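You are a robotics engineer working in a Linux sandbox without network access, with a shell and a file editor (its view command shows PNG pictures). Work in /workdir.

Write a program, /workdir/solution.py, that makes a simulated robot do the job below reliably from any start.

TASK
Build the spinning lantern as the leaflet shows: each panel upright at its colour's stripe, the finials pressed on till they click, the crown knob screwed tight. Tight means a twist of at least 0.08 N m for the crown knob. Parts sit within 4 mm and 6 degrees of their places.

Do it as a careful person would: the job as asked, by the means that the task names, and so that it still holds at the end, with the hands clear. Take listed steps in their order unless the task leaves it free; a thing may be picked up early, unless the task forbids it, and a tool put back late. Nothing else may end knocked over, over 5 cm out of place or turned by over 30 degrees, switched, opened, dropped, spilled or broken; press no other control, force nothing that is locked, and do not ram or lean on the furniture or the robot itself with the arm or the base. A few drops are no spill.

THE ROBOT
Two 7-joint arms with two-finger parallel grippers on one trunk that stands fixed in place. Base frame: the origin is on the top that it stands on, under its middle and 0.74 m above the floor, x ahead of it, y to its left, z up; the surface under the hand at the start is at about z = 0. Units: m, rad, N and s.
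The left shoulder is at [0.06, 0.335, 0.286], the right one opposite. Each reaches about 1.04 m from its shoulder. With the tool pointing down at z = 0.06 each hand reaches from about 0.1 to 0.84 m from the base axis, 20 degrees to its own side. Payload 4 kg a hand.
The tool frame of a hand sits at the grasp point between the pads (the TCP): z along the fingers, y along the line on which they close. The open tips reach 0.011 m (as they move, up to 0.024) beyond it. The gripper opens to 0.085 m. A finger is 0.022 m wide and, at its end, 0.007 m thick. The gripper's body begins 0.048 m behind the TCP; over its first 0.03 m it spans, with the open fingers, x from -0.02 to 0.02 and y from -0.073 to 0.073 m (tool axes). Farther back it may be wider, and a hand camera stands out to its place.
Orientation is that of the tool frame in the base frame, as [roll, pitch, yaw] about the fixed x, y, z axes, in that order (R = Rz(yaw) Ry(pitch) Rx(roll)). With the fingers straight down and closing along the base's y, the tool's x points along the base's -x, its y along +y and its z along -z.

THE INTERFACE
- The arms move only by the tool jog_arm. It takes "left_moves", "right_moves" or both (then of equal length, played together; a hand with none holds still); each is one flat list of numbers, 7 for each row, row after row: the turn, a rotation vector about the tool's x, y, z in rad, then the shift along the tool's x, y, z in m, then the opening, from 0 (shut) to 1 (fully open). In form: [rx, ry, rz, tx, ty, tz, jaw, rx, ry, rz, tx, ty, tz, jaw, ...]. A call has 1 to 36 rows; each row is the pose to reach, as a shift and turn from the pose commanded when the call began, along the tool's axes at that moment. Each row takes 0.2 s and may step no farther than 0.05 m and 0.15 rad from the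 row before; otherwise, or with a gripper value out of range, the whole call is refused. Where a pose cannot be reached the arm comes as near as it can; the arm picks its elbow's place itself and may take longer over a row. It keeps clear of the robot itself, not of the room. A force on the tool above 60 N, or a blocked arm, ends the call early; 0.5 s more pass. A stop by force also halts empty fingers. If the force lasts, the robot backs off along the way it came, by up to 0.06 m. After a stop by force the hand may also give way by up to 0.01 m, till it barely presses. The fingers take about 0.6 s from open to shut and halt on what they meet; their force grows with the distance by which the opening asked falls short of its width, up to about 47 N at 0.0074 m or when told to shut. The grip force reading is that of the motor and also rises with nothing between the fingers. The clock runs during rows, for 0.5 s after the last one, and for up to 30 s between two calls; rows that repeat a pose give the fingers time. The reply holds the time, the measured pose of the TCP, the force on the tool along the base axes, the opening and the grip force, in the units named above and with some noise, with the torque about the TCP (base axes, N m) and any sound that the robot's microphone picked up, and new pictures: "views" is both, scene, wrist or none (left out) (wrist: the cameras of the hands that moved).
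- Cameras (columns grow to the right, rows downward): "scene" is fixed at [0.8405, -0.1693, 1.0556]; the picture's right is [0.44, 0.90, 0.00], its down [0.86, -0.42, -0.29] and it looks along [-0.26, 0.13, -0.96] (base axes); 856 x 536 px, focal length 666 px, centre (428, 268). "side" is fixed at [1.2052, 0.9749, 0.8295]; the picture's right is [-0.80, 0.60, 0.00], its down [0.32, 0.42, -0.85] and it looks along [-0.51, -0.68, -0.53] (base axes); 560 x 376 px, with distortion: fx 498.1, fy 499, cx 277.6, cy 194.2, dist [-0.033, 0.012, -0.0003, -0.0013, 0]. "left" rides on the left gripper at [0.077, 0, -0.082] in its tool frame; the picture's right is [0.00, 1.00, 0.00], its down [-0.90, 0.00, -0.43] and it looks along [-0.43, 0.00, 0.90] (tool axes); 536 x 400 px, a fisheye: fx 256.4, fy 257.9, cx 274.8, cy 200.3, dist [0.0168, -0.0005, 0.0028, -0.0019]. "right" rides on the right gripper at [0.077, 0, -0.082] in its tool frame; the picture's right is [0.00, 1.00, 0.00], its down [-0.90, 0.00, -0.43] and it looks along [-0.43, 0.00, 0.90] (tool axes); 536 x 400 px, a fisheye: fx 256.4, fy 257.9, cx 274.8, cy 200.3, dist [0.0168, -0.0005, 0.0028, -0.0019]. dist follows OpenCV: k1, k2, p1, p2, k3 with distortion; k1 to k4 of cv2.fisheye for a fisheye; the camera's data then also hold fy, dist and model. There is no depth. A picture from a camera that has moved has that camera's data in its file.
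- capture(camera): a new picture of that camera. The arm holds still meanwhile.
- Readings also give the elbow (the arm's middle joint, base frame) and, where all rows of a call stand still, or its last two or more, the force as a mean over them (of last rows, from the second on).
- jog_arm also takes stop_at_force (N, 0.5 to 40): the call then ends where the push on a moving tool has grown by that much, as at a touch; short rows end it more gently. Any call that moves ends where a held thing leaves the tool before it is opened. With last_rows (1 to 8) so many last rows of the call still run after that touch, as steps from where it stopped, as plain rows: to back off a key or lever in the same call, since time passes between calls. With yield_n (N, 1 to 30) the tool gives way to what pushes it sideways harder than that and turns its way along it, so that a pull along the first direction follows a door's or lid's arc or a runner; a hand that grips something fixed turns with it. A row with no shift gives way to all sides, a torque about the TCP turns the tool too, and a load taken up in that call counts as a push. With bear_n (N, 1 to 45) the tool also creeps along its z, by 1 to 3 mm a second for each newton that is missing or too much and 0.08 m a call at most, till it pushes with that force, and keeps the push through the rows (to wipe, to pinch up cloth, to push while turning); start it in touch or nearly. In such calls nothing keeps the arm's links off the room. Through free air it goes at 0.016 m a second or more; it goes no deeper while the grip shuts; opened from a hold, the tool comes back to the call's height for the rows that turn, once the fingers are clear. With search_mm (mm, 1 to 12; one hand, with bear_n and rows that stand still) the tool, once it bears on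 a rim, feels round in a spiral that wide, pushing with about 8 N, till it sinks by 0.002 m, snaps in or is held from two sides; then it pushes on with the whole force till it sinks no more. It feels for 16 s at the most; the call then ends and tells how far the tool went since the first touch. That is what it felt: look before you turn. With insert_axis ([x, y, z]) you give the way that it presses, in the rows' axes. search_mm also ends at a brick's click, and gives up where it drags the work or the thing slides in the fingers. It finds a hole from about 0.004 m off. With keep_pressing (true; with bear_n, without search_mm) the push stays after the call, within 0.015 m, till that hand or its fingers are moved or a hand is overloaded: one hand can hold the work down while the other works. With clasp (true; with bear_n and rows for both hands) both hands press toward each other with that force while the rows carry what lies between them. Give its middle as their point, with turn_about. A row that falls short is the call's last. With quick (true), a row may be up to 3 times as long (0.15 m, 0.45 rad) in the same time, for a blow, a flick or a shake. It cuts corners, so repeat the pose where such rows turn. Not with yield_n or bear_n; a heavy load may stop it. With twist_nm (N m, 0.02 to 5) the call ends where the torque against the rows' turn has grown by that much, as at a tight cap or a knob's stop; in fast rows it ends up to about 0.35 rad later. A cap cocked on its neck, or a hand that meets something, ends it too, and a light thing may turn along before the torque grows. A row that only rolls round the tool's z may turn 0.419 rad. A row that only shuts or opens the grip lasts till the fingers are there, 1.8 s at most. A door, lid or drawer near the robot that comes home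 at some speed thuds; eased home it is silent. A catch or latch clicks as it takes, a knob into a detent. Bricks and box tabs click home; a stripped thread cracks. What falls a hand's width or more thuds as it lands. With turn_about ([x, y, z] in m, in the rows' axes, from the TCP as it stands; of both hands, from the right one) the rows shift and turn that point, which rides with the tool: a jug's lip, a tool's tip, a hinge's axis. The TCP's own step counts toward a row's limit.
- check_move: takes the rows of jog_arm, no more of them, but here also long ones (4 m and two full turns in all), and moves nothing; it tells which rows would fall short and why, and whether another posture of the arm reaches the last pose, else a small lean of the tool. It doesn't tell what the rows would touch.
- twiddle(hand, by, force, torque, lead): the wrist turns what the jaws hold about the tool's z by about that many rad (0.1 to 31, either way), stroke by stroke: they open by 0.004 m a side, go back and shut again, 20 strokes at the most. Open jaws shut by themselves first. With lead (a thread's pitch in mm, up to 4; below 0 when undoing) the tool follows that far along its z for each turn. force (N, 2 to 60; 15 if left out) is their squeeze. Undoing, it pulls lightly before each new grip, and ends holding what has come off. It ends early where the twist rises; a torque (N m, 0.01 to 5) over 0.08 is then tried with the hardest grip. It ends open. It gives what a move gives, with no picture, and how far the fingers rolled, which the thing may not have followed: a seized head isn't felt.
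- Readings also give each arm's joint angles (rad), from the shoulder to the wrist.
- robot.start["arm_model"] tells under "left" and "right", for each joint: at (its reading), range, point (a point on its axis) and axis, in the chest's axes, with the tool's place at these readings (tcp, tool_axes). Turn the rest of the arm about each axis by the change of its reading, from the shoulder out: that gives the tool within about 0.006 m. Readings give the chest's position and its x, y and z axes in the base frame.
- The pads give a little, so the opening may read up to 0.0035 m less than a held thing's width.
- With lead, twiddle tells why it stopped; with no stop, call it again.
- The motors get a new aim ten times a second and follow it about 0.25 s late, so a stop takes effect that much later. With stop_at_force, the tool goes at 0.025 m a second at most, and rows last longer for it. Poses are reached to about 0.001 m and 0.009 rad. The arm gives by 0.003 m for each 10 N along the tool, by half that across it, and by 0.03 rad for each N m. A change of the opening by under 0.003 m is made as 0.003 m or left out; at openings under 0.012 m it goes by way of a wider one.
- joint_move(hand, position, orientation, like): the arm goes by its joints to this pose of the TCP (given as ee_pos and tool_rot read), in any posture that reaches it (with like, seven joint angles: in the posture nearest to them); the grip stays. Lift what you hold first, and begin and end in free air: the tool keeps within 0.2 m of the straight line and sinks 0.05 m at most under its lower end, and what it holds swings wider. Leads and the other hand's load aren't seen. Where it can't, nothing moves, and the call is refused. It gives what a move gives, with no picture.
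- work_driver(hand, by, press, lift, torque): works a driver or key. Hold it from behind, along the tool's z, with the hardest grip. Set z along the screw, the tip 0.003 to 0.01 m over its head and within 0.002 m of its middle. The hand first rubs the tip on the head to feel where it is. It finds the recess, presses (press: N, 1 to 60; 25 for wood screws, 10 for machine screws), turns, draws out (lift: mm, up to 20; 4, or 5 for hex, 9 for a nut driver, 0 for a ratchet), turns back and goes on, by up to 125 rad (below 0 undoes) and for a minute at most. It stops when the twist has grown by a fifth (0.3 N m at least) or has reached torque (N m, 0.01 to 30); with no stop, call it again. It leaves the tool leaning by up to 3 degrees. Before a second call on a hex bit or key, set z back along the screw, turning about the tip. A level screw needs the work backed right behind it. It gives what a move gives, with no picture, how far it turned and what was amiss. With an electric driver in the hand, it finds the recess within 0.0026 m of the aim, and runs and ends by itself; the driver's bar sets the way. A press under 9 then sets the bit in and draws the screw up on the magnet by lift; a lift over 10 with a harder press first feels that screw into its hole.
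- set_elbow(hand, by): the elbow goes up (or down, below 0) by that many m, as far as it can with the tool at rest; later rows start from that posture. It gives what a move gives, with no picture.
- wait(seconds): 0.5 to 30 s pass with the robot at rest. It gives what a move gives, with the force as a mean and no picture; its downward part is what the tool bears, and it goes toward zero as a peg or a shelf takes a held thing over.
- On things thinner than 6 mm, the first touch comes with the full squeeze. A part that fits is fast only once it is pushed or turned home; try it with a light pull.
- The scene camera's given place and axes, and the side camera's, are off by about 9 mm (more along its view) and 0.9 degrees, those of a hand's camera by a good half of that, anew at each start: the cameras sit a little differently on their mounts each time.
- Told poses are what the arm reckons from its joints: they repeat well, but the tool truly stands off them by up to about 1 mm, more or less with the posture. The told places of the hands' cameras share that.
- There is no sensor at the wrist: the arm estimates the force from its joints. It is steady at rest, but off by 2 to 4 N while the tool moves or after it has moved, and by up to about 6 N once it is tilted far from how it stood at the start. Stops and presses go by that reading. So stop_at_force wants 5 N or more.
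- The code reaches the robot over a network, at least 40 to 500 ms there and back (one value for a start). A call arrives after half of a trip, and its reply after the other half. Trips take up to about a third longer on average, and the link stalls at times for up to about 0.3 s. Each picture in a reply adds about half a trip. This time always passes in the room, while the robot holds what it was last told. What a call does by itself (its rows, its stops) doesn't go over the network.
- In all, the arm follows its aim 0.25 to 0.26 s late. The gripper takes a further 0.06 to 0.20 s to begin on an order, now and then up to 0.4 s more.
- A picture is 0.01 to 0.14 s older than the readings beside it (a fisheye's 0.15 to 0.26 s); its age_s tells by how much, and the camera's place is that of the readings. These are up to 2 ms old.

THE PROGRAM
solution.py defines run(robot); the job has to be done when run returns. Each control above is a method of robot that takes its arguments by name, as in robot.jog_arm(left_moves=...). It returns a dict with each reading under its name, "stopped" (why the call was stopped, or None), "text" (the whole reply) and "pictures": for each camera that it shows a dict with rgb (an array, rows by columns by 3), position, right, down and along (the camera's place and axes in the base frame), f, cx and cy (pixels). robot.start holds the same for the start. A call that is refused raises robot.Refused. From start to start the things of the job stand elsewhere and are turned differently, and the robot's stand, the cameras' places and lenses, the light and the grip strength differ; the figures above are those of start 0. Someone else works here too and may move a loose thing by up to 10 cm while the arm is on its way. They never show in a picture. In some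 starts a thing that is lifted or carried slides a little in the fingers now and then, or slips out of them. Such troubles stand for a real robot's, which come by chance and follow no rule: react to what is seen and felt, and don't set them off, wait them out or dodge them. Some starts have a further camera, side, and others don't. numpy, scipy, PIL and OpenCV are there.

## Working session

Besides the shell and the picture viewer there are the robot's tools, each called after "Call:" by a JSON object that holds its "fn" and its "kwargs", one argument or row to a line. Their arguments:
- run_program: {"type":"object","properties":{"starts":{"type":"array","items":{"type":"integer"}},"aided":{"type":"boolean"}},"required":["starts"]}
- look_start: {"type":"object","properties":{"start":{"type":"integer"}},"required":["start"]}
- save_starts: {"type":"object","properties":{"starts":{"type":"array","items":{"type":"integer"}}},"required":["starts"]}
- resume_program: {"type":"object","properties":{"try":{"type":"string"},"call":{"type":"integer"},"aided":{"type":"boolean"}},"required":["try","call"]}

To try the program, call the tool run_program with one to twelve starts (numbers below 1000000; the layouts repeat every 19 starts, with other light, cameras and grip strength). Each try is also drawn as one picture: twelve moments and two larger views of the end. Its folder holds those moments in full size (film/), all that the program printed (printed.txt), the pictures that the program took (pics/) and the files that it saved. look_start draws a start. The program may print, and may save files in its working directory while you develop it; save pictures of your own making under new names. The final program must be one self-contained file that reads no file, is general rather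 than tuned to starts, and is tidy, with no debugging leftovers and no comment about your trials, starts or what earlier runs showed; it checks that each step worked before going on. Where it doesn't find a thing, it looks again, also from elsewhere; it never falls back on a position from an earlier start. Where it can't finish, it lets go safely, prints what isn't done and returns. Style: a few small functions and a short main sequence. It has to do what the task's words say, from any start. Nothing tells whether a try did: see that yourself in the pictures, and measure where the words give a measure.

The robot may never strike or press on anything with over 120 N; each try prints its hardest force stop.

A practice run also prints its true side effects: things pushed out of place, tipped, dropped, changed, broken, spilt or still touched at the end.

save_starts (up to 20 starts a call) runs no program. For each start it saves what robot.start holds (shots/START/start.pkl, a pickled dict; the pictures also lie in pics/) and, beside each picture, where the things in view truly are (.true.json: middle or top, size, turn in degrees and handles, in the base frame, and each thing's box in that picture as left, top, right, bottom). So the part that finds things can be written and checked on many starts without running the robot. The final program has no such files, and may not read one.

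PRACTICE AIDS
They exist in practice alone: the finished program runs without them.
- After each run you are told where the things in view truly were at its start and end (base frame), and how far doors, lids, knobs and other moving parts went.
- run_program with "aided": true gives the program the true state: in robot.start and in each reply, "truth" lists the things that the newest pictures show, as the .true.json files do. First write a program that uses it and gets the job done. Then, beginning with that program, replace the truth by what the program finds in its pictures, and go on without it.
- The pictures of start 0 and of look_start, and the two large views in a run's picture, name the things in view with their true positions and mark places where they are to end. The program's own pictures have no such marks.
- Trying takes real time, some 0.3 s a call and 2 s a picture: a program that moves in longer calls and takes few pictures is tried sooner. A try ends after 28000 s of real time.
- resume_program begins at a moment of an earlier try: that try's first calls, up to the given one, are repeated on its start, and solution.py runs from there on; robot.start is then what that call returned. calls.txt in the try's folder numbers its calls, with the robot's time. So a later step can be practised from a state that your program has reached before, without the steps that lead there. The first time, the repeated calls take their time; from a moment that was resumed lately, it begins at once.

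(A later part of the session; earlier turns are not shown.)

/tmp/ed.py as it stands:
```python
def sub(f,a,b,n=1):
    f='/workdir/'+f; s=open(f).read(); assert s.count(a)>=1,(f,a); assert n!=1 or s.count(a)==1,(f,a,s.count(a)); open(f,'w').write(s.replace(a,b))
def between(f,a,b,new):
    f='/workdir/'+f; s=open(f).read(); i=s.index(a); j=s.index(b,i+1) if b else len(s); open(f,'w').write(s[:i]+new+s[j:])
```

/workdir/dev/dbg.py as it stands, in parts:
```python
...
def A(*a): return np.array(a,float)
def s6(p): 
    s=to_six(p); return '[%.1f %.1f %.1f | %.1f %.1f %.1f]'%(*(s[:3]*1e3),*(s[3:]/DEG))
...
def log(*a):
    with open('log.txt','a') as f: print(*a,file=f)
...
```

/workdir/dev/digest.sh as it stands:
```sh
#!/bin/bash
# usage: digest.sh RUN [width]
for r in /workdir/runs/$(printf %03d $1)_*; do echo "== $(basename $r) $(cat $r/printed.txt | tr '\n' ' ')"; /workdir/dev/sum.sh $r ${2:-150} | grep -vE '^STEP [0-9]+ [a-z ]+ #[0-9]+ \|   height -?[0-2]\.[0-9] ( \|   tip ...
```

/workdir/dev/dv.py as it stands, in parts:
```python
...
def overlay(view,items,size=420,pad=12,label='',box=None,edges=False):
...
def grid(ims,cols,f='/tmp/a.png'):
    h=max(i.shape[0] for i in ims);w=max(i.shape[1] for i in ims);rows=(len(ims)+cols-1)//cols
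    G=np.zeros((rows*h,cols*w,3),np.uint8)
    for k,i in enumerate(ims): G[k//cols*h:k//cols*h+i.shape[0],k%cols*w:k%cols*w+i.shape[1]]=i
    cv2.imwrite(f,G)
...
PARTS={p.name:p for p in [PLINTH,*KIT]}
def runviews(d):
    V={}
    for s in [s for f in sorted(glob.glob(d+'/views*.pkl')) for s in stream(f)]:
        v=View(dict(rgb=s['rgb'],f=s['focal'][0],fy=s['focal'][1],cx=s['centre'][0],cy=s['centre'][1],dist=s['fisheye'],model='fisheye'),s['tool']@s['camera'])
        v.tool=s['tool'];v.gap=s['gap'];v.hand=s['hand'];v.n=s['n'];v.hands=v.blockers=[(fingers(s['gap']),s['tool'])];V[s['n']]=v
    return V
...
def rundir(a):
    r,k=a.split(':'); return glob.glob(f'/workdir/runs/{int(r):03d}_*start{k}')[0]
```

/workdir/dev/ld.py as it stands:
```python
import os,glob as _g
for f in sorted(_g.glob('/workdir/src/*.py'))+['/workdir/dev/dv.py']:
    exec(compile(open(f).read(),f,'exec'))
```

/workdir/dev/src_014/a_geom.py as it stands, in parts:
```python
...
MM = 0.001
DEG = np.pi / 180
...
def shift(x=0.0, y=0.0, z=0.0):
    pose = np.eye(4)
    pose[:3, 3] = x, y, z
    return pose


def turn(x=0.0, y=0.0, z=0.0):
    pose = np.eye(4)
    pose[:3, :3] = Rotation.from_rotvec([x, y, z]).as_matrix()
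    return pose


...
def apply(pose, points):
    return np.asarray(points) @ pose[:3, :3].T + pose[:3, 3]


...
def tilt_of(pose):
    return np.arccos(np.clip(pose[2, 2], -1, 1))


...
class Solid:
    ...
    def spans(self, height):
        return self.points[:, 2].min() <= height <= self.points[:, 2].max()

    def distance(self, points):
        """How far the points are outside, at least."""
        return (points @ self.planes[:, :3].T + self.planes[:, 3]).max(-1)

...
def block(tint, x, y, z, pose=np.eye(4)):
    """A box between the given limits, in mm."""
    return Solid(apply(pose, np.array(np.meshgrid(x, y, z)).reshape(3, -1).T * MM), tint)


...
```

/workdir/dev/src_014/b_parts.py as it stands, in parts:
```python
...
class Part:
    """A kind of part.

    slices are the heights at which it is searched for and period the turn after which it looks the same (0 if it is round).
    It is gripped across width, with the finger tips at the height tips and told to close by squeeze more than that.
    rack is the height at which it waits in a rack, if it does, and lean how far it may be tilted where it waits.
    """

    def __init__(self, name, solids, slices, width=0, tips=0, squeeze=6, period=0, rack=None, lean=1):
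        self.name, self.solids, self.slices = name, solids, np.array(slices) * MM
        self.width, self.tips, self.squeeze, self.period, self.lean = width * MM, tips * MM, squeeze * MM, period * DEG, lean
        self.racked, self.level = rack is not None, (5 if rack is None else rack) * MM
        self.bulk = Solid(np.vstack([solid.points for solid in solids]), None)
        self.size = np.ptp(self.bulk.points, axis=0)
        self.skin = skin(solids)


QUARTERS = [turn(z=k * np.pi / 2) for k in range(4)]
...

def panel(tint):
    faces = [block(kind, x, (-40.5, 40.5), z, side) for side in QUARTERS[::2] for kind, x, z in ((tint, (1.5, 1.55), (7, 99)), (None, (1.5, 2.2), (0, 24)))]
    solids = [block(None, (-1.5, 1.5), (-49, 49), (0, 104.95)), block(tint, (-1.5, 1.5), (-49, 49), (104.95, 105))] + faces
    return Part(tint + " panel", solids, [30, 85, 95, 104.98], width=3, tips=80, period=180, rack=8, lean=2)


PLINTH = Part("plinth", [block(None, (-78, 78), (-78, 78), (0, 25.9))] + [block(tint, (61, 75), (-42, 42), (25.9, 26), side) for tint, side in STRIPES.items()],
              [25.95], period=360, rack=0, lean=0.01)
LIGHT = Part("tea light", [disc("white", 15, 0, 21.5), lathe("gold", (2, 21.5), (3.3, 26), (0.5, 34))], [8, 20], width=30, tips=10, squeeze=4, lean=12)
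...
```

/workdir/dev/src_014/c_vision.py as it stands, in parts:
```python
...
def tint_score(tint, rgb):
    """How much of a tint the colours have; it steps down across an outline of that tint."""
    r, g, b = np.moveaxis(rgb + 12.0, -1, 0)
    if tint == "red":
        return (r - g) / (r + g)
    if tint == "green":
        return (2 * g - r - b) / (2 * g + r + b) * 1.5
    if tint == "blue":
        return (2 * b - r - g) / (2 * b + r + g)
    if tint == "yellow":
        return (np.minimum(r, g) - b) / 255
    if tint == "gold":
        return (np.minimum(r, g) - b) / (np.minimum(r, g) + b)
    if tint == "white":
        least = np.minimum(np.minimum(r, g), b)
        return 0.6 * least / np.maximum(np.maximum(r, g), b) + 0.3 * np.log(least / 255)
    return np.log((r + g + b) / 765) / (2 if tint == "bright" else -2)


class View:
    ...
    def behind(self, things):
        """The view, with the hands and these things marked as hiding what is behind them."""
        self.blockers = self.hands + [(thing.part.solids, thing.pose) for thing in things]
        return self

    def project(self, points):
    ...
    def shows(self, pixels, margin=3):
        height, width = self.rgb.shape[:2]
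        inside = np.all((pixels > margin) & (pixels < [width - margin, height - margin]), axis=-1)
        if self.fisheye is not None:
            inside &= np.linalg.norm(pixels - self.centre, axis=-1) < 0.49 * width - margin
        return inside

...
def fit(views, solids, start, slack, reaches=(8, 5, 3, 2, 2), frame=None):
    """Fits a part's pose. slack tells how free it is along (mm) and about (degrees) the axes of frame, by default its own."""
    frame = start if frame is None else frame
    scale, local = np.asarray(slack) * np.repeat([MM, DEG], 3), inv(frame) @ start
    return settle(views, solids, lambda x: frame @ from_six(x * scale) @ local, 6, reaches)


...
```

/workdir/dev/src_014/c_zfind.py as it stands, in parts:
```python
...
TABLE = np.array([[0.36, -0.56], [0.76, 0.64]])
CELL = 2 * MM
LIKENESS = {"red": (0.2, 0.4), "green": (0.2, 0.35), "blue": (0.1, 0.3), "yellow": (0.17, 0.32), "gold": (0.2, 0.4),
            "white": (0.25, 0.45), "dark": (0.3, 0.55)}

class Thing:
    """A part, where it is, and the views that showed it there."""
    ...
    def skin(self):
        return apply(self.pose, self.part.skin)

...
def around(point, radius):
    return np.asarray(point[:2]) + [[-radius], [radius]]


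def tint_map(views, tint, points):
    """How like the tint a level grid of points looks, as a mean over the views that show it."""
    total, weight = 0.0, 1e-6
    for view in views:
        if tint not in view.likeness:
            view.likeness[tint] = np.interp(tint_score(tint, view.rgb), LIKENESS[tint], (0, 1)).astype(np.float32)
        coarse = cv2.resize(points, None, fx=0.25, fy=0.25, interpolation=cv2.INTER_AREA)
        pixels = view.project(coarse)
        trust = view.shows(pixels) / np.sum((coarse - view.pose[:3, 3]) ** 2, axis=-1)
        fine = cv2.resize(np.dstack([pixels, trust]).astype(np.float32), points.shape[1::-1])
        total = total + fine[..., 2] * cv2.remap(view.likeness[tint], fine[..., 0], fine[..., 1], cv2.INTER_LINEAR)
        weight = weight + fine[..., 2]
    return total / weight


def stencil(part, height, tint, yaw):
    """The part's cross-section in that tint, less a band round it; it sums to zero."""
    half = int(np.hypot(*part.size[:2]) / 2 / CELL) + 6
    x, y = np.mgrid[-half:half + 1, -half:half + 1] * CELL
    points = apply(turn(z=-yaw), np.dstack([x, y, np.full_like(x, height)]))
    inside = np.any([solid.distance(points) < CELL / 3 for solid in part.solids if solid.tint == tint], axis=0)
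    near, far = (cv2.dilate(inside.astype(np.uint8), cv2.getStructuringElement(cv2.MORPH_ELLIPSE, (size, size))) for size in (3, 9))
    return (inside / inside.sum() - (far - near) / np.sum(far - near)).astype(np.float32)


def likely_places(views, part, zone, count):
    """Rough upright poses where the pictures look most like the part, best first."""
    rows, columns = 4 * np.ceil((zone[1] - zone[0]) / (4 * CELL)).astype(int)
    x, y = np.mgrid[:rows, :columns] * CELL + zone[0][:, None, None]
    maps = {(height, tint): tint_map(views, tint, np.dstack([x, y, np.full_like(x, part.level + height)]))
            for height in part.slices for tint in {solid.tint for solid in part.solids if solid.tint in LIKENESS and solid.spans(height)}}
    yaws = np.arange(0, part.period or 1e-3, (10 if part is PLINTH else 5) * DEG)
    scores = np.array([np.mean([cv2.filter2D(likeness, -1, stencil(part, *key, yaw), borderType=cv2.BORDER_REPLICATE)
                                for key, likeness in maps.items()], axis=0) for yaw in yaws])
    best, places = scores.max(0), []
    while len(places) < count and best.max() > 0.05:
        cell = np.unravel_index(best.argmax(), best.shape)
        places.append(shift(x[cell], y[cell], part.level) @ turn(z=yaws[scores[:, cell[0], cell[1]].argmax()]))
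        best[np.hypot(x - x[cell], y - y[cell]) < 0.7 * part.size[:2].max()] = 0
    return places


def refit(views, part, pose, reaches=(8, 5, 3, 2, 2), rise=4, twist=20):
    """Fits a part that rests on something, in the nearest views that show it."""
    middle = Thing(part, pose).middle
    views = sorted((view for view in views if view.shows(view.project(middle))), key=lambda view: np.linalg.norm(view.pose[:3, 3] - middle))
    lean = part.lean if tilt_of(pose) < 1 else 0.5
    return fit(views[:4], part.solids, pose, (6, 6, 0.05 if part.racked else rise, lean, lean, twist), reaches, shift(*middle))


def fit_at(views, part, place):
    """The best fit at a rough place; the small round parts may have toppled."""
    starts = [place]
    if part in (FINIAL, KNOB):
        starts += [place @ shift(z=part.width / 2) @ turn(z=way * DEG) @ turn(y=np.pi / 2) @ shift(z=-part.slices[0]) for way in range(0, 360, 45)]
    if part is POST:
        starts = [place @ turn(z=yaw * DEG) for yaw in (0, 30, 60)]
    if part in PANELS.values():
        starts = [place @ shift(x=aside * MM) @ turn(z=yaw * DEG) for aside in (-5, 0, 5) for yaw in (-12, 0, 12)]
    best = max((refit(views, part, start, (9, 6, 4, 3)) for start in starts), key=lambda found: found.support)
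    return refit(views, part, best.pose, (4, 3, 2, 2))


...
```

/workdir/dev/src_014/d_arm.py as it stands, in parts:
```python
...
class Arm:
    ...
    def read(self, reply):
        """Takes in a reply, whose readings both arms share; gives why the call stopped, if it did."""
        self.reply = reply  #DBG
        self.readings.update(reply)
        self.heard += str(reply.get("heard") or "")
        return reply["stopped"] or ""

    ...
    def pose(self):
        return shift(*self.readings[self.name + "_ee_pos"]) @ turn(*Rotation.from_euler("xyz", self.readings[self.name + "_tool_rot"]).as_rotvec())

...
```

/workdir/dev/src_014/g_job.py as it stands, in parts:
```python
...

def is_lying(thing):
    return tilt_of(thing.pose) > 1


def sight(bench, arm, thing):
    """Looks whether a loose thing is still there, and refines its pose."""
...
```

View /tmp/b.png

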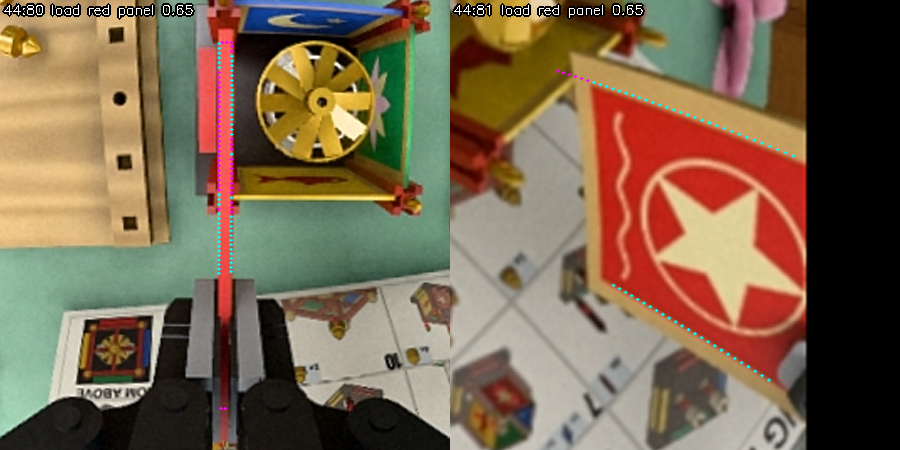

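```bash
cd /workdir && python3 - <<'EOF'
exec(open('/tmp/ed.py').read())
sub('src/b_parts.py','''    rack is the height at which it waits in a rack, if it does, and lean how far it may be tilted where it waits.
''','''    rack is the height at which it waits in a rack, if it does, cover what hides it there, and lean how far it may be tilted where it waits.
''')
sub('src/b_parts.py','rack=None, lean=1):','rack=None, cover=(), lean=1):')
sub('src/b_parts.py','''self.racked, self.level = rack is not None, (5 if rack is None else rack) * MM
''','''self.racked, self.level, self.cover = rack is not None, (5 if rack is None else rack) * MM, list(cover)
''')
between('src/b_parts.py','def panel(tint)','PLINTH =','''def panel(tint):
    faces = [block(tint, (1.5, 1.55), (-40.5, 40.5), (7, 99), side) for side in QUARTERS[::2]]
    solids = faces + [block(None, (-1.5, 1.5), (-49, 49), (0, 104.95)), block(tint, (-1.5, 1.5), (-49, 49), (104.95, 105))]
    cover = [block(None, (1.5, 2.2), (-40.5, 40.5), (0, 24), side) for side in QUARTERS[::2]]
    return Part(tint + " panel", solids, [30, 85, 95, 104.98], width=3, tips=80, period=180, rack=8, cover=cover, lean=2)


''')
between('src/c_zfind.py','def refit(','def fit_at','''def is_lying(pose):
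    return tilt_of(pose) > 1


def is_tumbled(part, pose):
    """Tells whether a part is neither in its rack nor, if it has none, nearly level on the table or a board."""
    if part.racked:
        return tilt_of(pose) > 8 * DEG or abs(pose[2, 3] - part.level) > 3 * MM
    return apply(pose, part.bulk.points)[:, 2].min() > 14 * MM or 25 * DEG < tilt_of(pose) < 80 * DEG


def refit(views, part, pose, reaches=(8, 5, 3, 2, 2), rise=4, twist=20):
    """Fits a part that rests on something, in the nearest views that show it."""
    middle = Thing(part, pose).middle
    views = sorted((view for view in views if view.shows(view.project(middle))), key=lambda view: np.linalg.norm(view.pose[:3, 3] - middle))
    if is_tumbled(part, pose):
        return fit(views[:4], part.solids, pose, (4, 4, rise, rise, rise, 5), reaches, shift(*middle))
    lean = 0.5 if is_lying(pose) else part.lean
    return fit(views[:4], part.solids + part.cover, pose, (6, 6, 0.05 if part.racked else rise, lean, lean, twist), reaches, shift(*middle))


''')
sub('src/c_zfind.py','''"white": (0.25, 0.45),''','''"white": (0.25, 0.45), "steel": (0.65, 0.85),''')
between('src/c_zfind.py','def tint_map','def stencil','''def likeness(view, tint, known=()):
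    """How like the tint each pixel looks, leaving out the known things of that tint."""
    key = tint, len(known)
    if key not in view.likeness:
        view.likeness[key] = np.interp(tint_score(tint, view.rgb), LIKENESS[tint], (0, 1)).astype(np.float32)
        for points in (apply(thing.pose, solid.points) for thing in known for solid in thing.part.solids if solid.tint == tint):
            hull = cv2.convexHull(view.project(points).round().astype(np.int32))
            cv2.polylines(cv2.fillConvexPoly(view.likeness[key], hull, 0), [hull], True, 0, 3)
    return view.likeness[key]


def tint_map(views, tint, points, known=()):
    """How like the tint a level grid of points looks, as a mean over the views that show it."""
    total, weight = 0.0, 1e-6
    for view in views:
        coarse = cv2.resize(points, None, fx=0.25, fy=0.25, interpolation=cv2.INTER_AREA)
        pixels = view.project(coarse)
        trust = view.shows(pixels) / np.sum((coarse - view.pose[:3, 3]) ** 2, axis=-1)
        fine = cv2.resize(np.dstack([pixels, trust]).astype(np.float32), points.shape[1::-1])
        total = total + fine[..., 2] * cv2.remap(likeness(view, tint, known), fine[..., 0], fine[..., 1], cv2.INTER_LINEAR)
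        weight = weight + fine[..., 2]
    return total / weight


def level_grid(zone, height):
    rows, columns = 4 * np.ceil((zone[1] - zone[0]) / (4 * CELL)).astype(int)
    return np.dstack([*np.mgrid[:rows, :columns] * CELL + zone[0][:, None, None], np.full((rows, columns), height)])


''')
sub('src/c_zfind.py','''    rows, columns = 4 * np.ceil((zone[1] - zone[0]) / (4 * CELL)).astype(int)
    x, y = np.mgrid[:rows, :columns] * CELL + zone[0][:, None, None]
    maps = {(height, tint): tint_map(views, tint, np.dstack([x, y, np.full_like(x, part.level + height)]))
            for height in part.slices for tint in {solid.tint for solid in part.solids if solid.tint in LIKENESS and solid.spans(height)}}
''','''    x, y, _ = level_grid(zone, 0.0).transpose(2, 0, 1)
    maps = {(height, tint): tint_map(views, tint, level_grid(zone, part.level + height))
            for height in part.slices for tint in {solid.tint for solid in part.solids if solid.tint in LIKENESS and solid.spans(height)}}
''')
open('/workdir/src/c_zfind.py','a').write('''

def swarm(volume, zone, inside, outside, random):
    """The pose that puts the inside points where the volume is full and the outside ones where it is empty, by breeding the best guesses."""
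    probes = np.vstack([inside, outside])
    weights = np.r_[np.full(len(inside), 1 / len(inside)), np.full(len(outside), -0.7 / len(outside))]
    odds = volume.ravel().astype(float) ** 4 + 1e-12
    middles = np.transpose(np.unravel_index(random.choice(odds.size, 4000, p=odds / odds.sum()), volume.shape)).astype(float)
    turns, volume = Rotation.from_quat(random.normal(size=(4000, 4))), np.pad(volume, 1)
    for spread in np.geomspace(1, 0.04, 28):
        spots = (probes @ turns.as_matrix().transpose(0, 2, 1) / CELL + middles[:, None] + 1.5).astype(int).clip(0, np.array(volume.shape) - 1)
        best = np.argsort(-volume[spots[..., 0], spots[..., 1], spots[..., 2]] @ weights)[:150].repeat(10)
        noise = spread * random.normal(size=(len(best), 6)) * (np.arange(len(best)) % 10 > 0)[:, None]
        middles, turns = middles[best] + noise[:, :3] * (0.1 * np.ptp(inside, axis=0).max() / CELL), Rotation.from_rotvec(0.3 * noise[:, 3:]) * turns[best]
    return shift(*zone[0]) @ shift(*middles[0] * CELL) @ turn(*turns[0].as_rotvec())


def search_tumbled(views, part, zone, known):
    """A thing of a kind that lies or leans anyhow, as a list; it is empty if the views show none."""
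    tint, random = next(solid.tint for solid in part.solids if solid.tint), np.random.default_rng(0)
    body = [solid for solid in part.solids if solid.tint == tint]
    points = skin(body, part.size.max() / 30)
    middle, size = (points.min(0) + points.max(0)) / 2, np.ptp(points, axis=0)
    grown = middle + (points - middle) * (1 + 12 * MM / size * (size > 5 * MM))
    grown = grown[np.min([solid.distance(grown) for solid in body], axis=0) > 3 * MM]
    inside, outside = (random.permutation(points)[:130] - middle for points in (points, grown))
    volume = np.dstack([tint_map(views, tint, level_grid(zone, height), known) for height in np.arange(0, 0.21, CELL)]) ** 2
    views = [view.behind(known) for view in views]
    for _ in range(3):
        rough = swarm(volume, zone, inside, outside, random)
        starts = [rough @ turn(x=way * np.pi / 2) @ side @ shift(*-middle) for way in range(4) for side in (np.eye(4), turn(z=np.pi / 4))]
        best = max((fit(views, part.solids, start, (4,) * 6, (8, 6, 4, 3), rough) for start in starts), key=lambda found: found.support)
        found = fit(views, part.solids, best.pose, (3,) * 6, (4, 3, 2, 2), rough)
        thing = Thing(part, found.pose, views)
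        thing.support = found.support  #DBG
        log('   tumbled?', part.name, s6(found.pose), '%.2f/%d' % (found.support, found.count))  #DBG
        if found.support > 0.55 and found.count > 40:
            return [thing]
        spots = ((apply(rough, points - middle) - np.r_[zone[0], 0]) / CELL).round().astype(int)
        volume[tuple(slice(max(0, low - 2), high + 3) for low, high in zip(spots.min(0), spots.max(0)))] = 0
    return []
''')
sub('src/c_vision.py','''    return np.log((r + g + b)''','''    if tint == "steel":
        return np.minimum(np.minimum(r, g), b) / np.maximum(np.maximum(r, g), b)
    return np.log((r + g + b)''')
sub('src/g_job.py','''def is_lying(thing):
    return tilt_of(thing.pose) > 1


''','')
sub('src/g_job.py','is_lying(thing)','is_lying(thing.pose)',0)
EOF
grep -n "steel" src/*.py | cut -c1-170
```

```text
src/b_parts.py:37:SPINDLE = Part("spindle", [disc("steel", 5, 0, 59), disc("white", 8, 59, 62), lathe("steel", (2.5, 62), (2.5, 115), (1, 119))],
src/c_vision.py:24:    if tint == "steel":
src/c_vision.py:105:    contrast[tints == "steel"] = np.abs(contrast[tints == "steel"])
src/c_zfind.py:8:            "white": (0.25, 0.45), "steel": (0.65, 0.85), "dark": (0.3, 0.55)}
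```

```bash
cd /workdir && python3 - <<'EOF'
exec(open('/tmp/ed.py').read())
sub('src/c_vision.py','''    if tint == "steel":
        return np.minimum''','''    if tint == "grey":
        return np.minimum''')
sub('src/c_zfind.py','np.interp(tint_score(tint, view.rgb), LIKENESS[tint]','np.interp(tint_score(tint.replace("steel", "grey"), view.rgb), LIKENESS[tint]')
EOF
cat >> dev/dv.py <<'EOF'
def state(a,step):
    import zlib
    d=pickle.loads(zlib.decompress(open(rundir(a)+'/state%02d.pkz'%step,'rb').read()))
    T=[Thing(PARTS[n],p) for n,p in d['things']]; return T[:d['nloose']],T[d['nloose']:],d
def log(*a): print(*a)
EOF
for r in 012_start22 012_start44 014_start23 014_start36 014_start37 012_start21; do echo $r; awk '/^SLIP|grab failed/{f=1} f' runs/$r/log.txt | grep -E '^  view|^SLIP|grab f|not |^found' | sed 's/  view //' | tr '\n' ' ' | cut -c1-330; echo; done
```

```text
012_start22
SLIP blue panel [508.0 -129.2 292.1 | -157.3 -86.9 -0.1] 62 right 63 right 64 right 65 right 66 right 67 right 68 right 69 left 70 left 71 left 72 left 73 right 74 right 75 right 76 right 77 left 78 left 79 left 80 left 

012_start44
SLIP green panel [515.2 -139.7 292.5 | 165.1 69.1 0.4] 68 right 69 right 70 right 71 right 72 right 73 right 74 right 75 left 76 left 77 left 78 left 79 right 80 right 81 right 82 right 83 left 84 left 85 left 86 left 

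014_start23
SLIP green panel [494.3 -97.0 183.0 | -178.3 22.5 -0.5] 72 right 73 left 74 right 75 left 76 right 77 left   ! not confirmed 78 right 79 right 80 right 81 right 82 right 83 right 84 right 85 left 86 left 87 left 88 left 89 right 90 right 91 right 92 right 93 left 94 left 95 left 96 left 

014_start36
  ! grab failed 36 right 37 right 38 left 39 right 40 left 41 left 42 left 43 right 44 left 45 right 46 left 47 left 48 right 49 left 50 right 51 left 52 left 53 right 54 left 55 right 56 left 57 left 58 right 59 left 60 right 61 right   ! grab failed 62 right   ! not sighted 63 right 64 right 65 right 66 right 67 right 68 right

014_start37
SLIP crown knob [528.1 194.8 91.3 | -178.4 23.9 -0.0] 104 left 105 left 106 left found crown knob [546.7 235.2 6.8 | -0.1 0.1 1.0] 0.8 107 left 108 left 

012_start21
SLIP finial [603.5 120.2 198.0 | -175.5 39.1 -0.1] 103 left 104 left 105 left   ! not confirmed 106 left 107 left 108 left found finial [622.2 120.9 10.1 | 38.5 83.9 -38.5] 0.62 109 left 110 left 111 left 112 left 113 left   ! not sighted 114 left 115 left 116 left found finial [624.1 122.2 7.8 | 57.0 76.3 -57.0] 0.59 117 left 1
```

```bash
cd /workdir && cat > /tmp/t1.py <<'EOF'
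exec(open('/workdir/dev/ld.py').read())
import time
ims=[];out={}
for run,step,name,ns,pt in [('12:22',9,'blue panel',(62,63,64),(.508,-.129)),('12:44',10,'green panel',(68,69,70),(.515,-.14)),('14:23',10,'green panel',(78,79,80),(.494,-.097)),('14:36',9,'blue panel',(63,64,65),(.477,-.325)),('14:37',18,'crown knob',(104,105,106),(.528,.195)),('12:21',16,'finial',(106,107,108),(.6035,.12))]:
    V=runviews(rundir(run)); loose,built,d=state(run,step); part=PARTS[name]
    loose=[t for t in loose if t.part is not part]
    views=[V[n] for n in ns]; t0=time.time(); print(run)
    T=search_tumbled(views,part,around(A(*pt),0.15).clip(*TABLE),loose+built); print('  t %.1f'%(time.time()-t0))
    for t in T:
        print('  middle',apply(t.pose,(0,0,part.size[2]/2))*1e3,'lowest %.1f'%(1e3*apply(t.pose,part.bulk.points)[:,2].min()),'normal tilt %.1f'%(np.arccos(abs(t.pose[2,0]))/DEG)); out[run]=t.pose
        ims+=[overlay(v,[(part.solids,t.pose)],size=240,pad=20,label=run) for v in views]
grid(ims,6); pickle.dump(out,open('/tmp/fallen.pkl','wb'))
EOF
python3 /tmp/t1.py
```

```text
12:22
   tumbled? blue panel [470.6 -114.2 -0.7 | -27.07 -19.06 -106.85] 0.94/488
  t 2.2
  middle [478.997 -90.649  45.527] lowest -1.4 normal tilt 61.6
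12:44
   tumbled? green panel [505.6 -44.7 92.3 | -109.73 108.12 36.25] 0.16/199
   tumbled? green panel [513.6 -88.3 104.3 | -130.93 103.61 12.27] 0.29/404
   tumbled? green panel [590.3 -31.0 85.2 | -110.83 116.12 25.83] 0.57/109
  t 5.6
  middle [590.42   -8.658  37.732] lowest -11.3 normal tilt 64.8
14:23
   tumbled? green panel [508.3 -28.6 21.8 | -56.29 -81.01 119.65] 0.25/272
   tumbled? green panel [459.1 -108.5 93.3 | -124.01 -126.55 7.58] 0.19/285
   tumbled? green panel [527.3 -106.0 177.2 | 107.32 -128.71 -55.66] 0.13/451
  t 5.8
14:36
   tumbled? blue panel [535.0 -323.0 30.3 | -127.93 0.20 126.53] 0.71/377
  t 2.3
  middle [ 482.464 -322.914   29.675] lowest 27.6 normal tilt 0.6
14:37
   tumbled? crown knob [437.3 44.6 13.0 | -91.24 -42.66 -35.55] 0.00/0
   tumbled? crown knob [457.2 57.2 13.1 | 122.50 23.74 104.76] 0.00/0
   tumbled? crown knob [434.9 44.4 41.3 | -91.78 -4.26 -7.73] 0.41/19
  t 2.6
12:21
   tumbled? finial [683.9 98.7 208.5 | 107.79 133.26 -14.81] 0.34/81
   tumbled? finial [685.6 91.7 164.2 | -83.73 -28.22 141.85] 0.23/65
   tumbled? finial [687.5 84.5 186.9 | 49.63 -26.55 22.06] 0.34/79
  t 3.7
```

View /tmp/a.png

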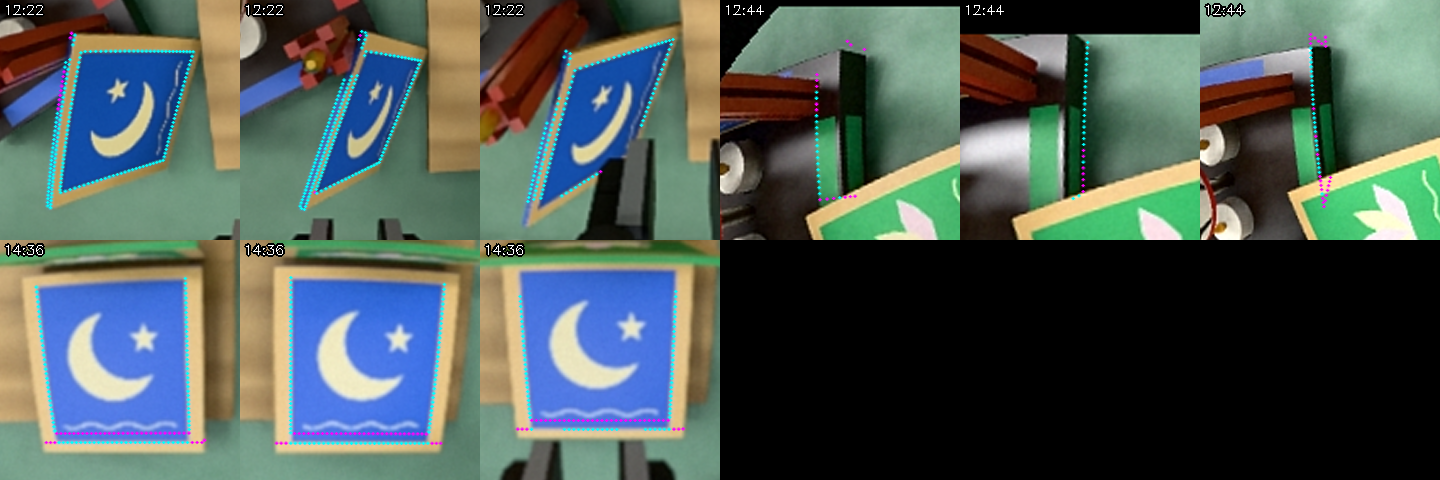

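```bash
cd /workdir && cat > /tmp/t2.py <<'EOF'
exec(open('/workdir/dev/ld.py').read())
ims=[]
for run,step,tint,ns in [('12:44',10,'green',(68,70)),('14:23',10,'green',(78,80))]:
    V=runviews(rundir(run)); loose,built,d=state(run,step)
    for n in ns:
        v=V[n]; s=tint_score(tint,v.rgb)
        ims.append(cv2.resize(v.rgb.astype(np.uint8)[:,:,::-1],(360,270)))
        ims.append(cv2.resize(cv2.applyColorMap((s.clip(0,.8)/.8*255).astype(np.uint8),cv2.COLORMAP_JET),(360,270)))
grid(ims,4)
EOF
python3 /tmp/t2.py
```

```text
(no output)
```

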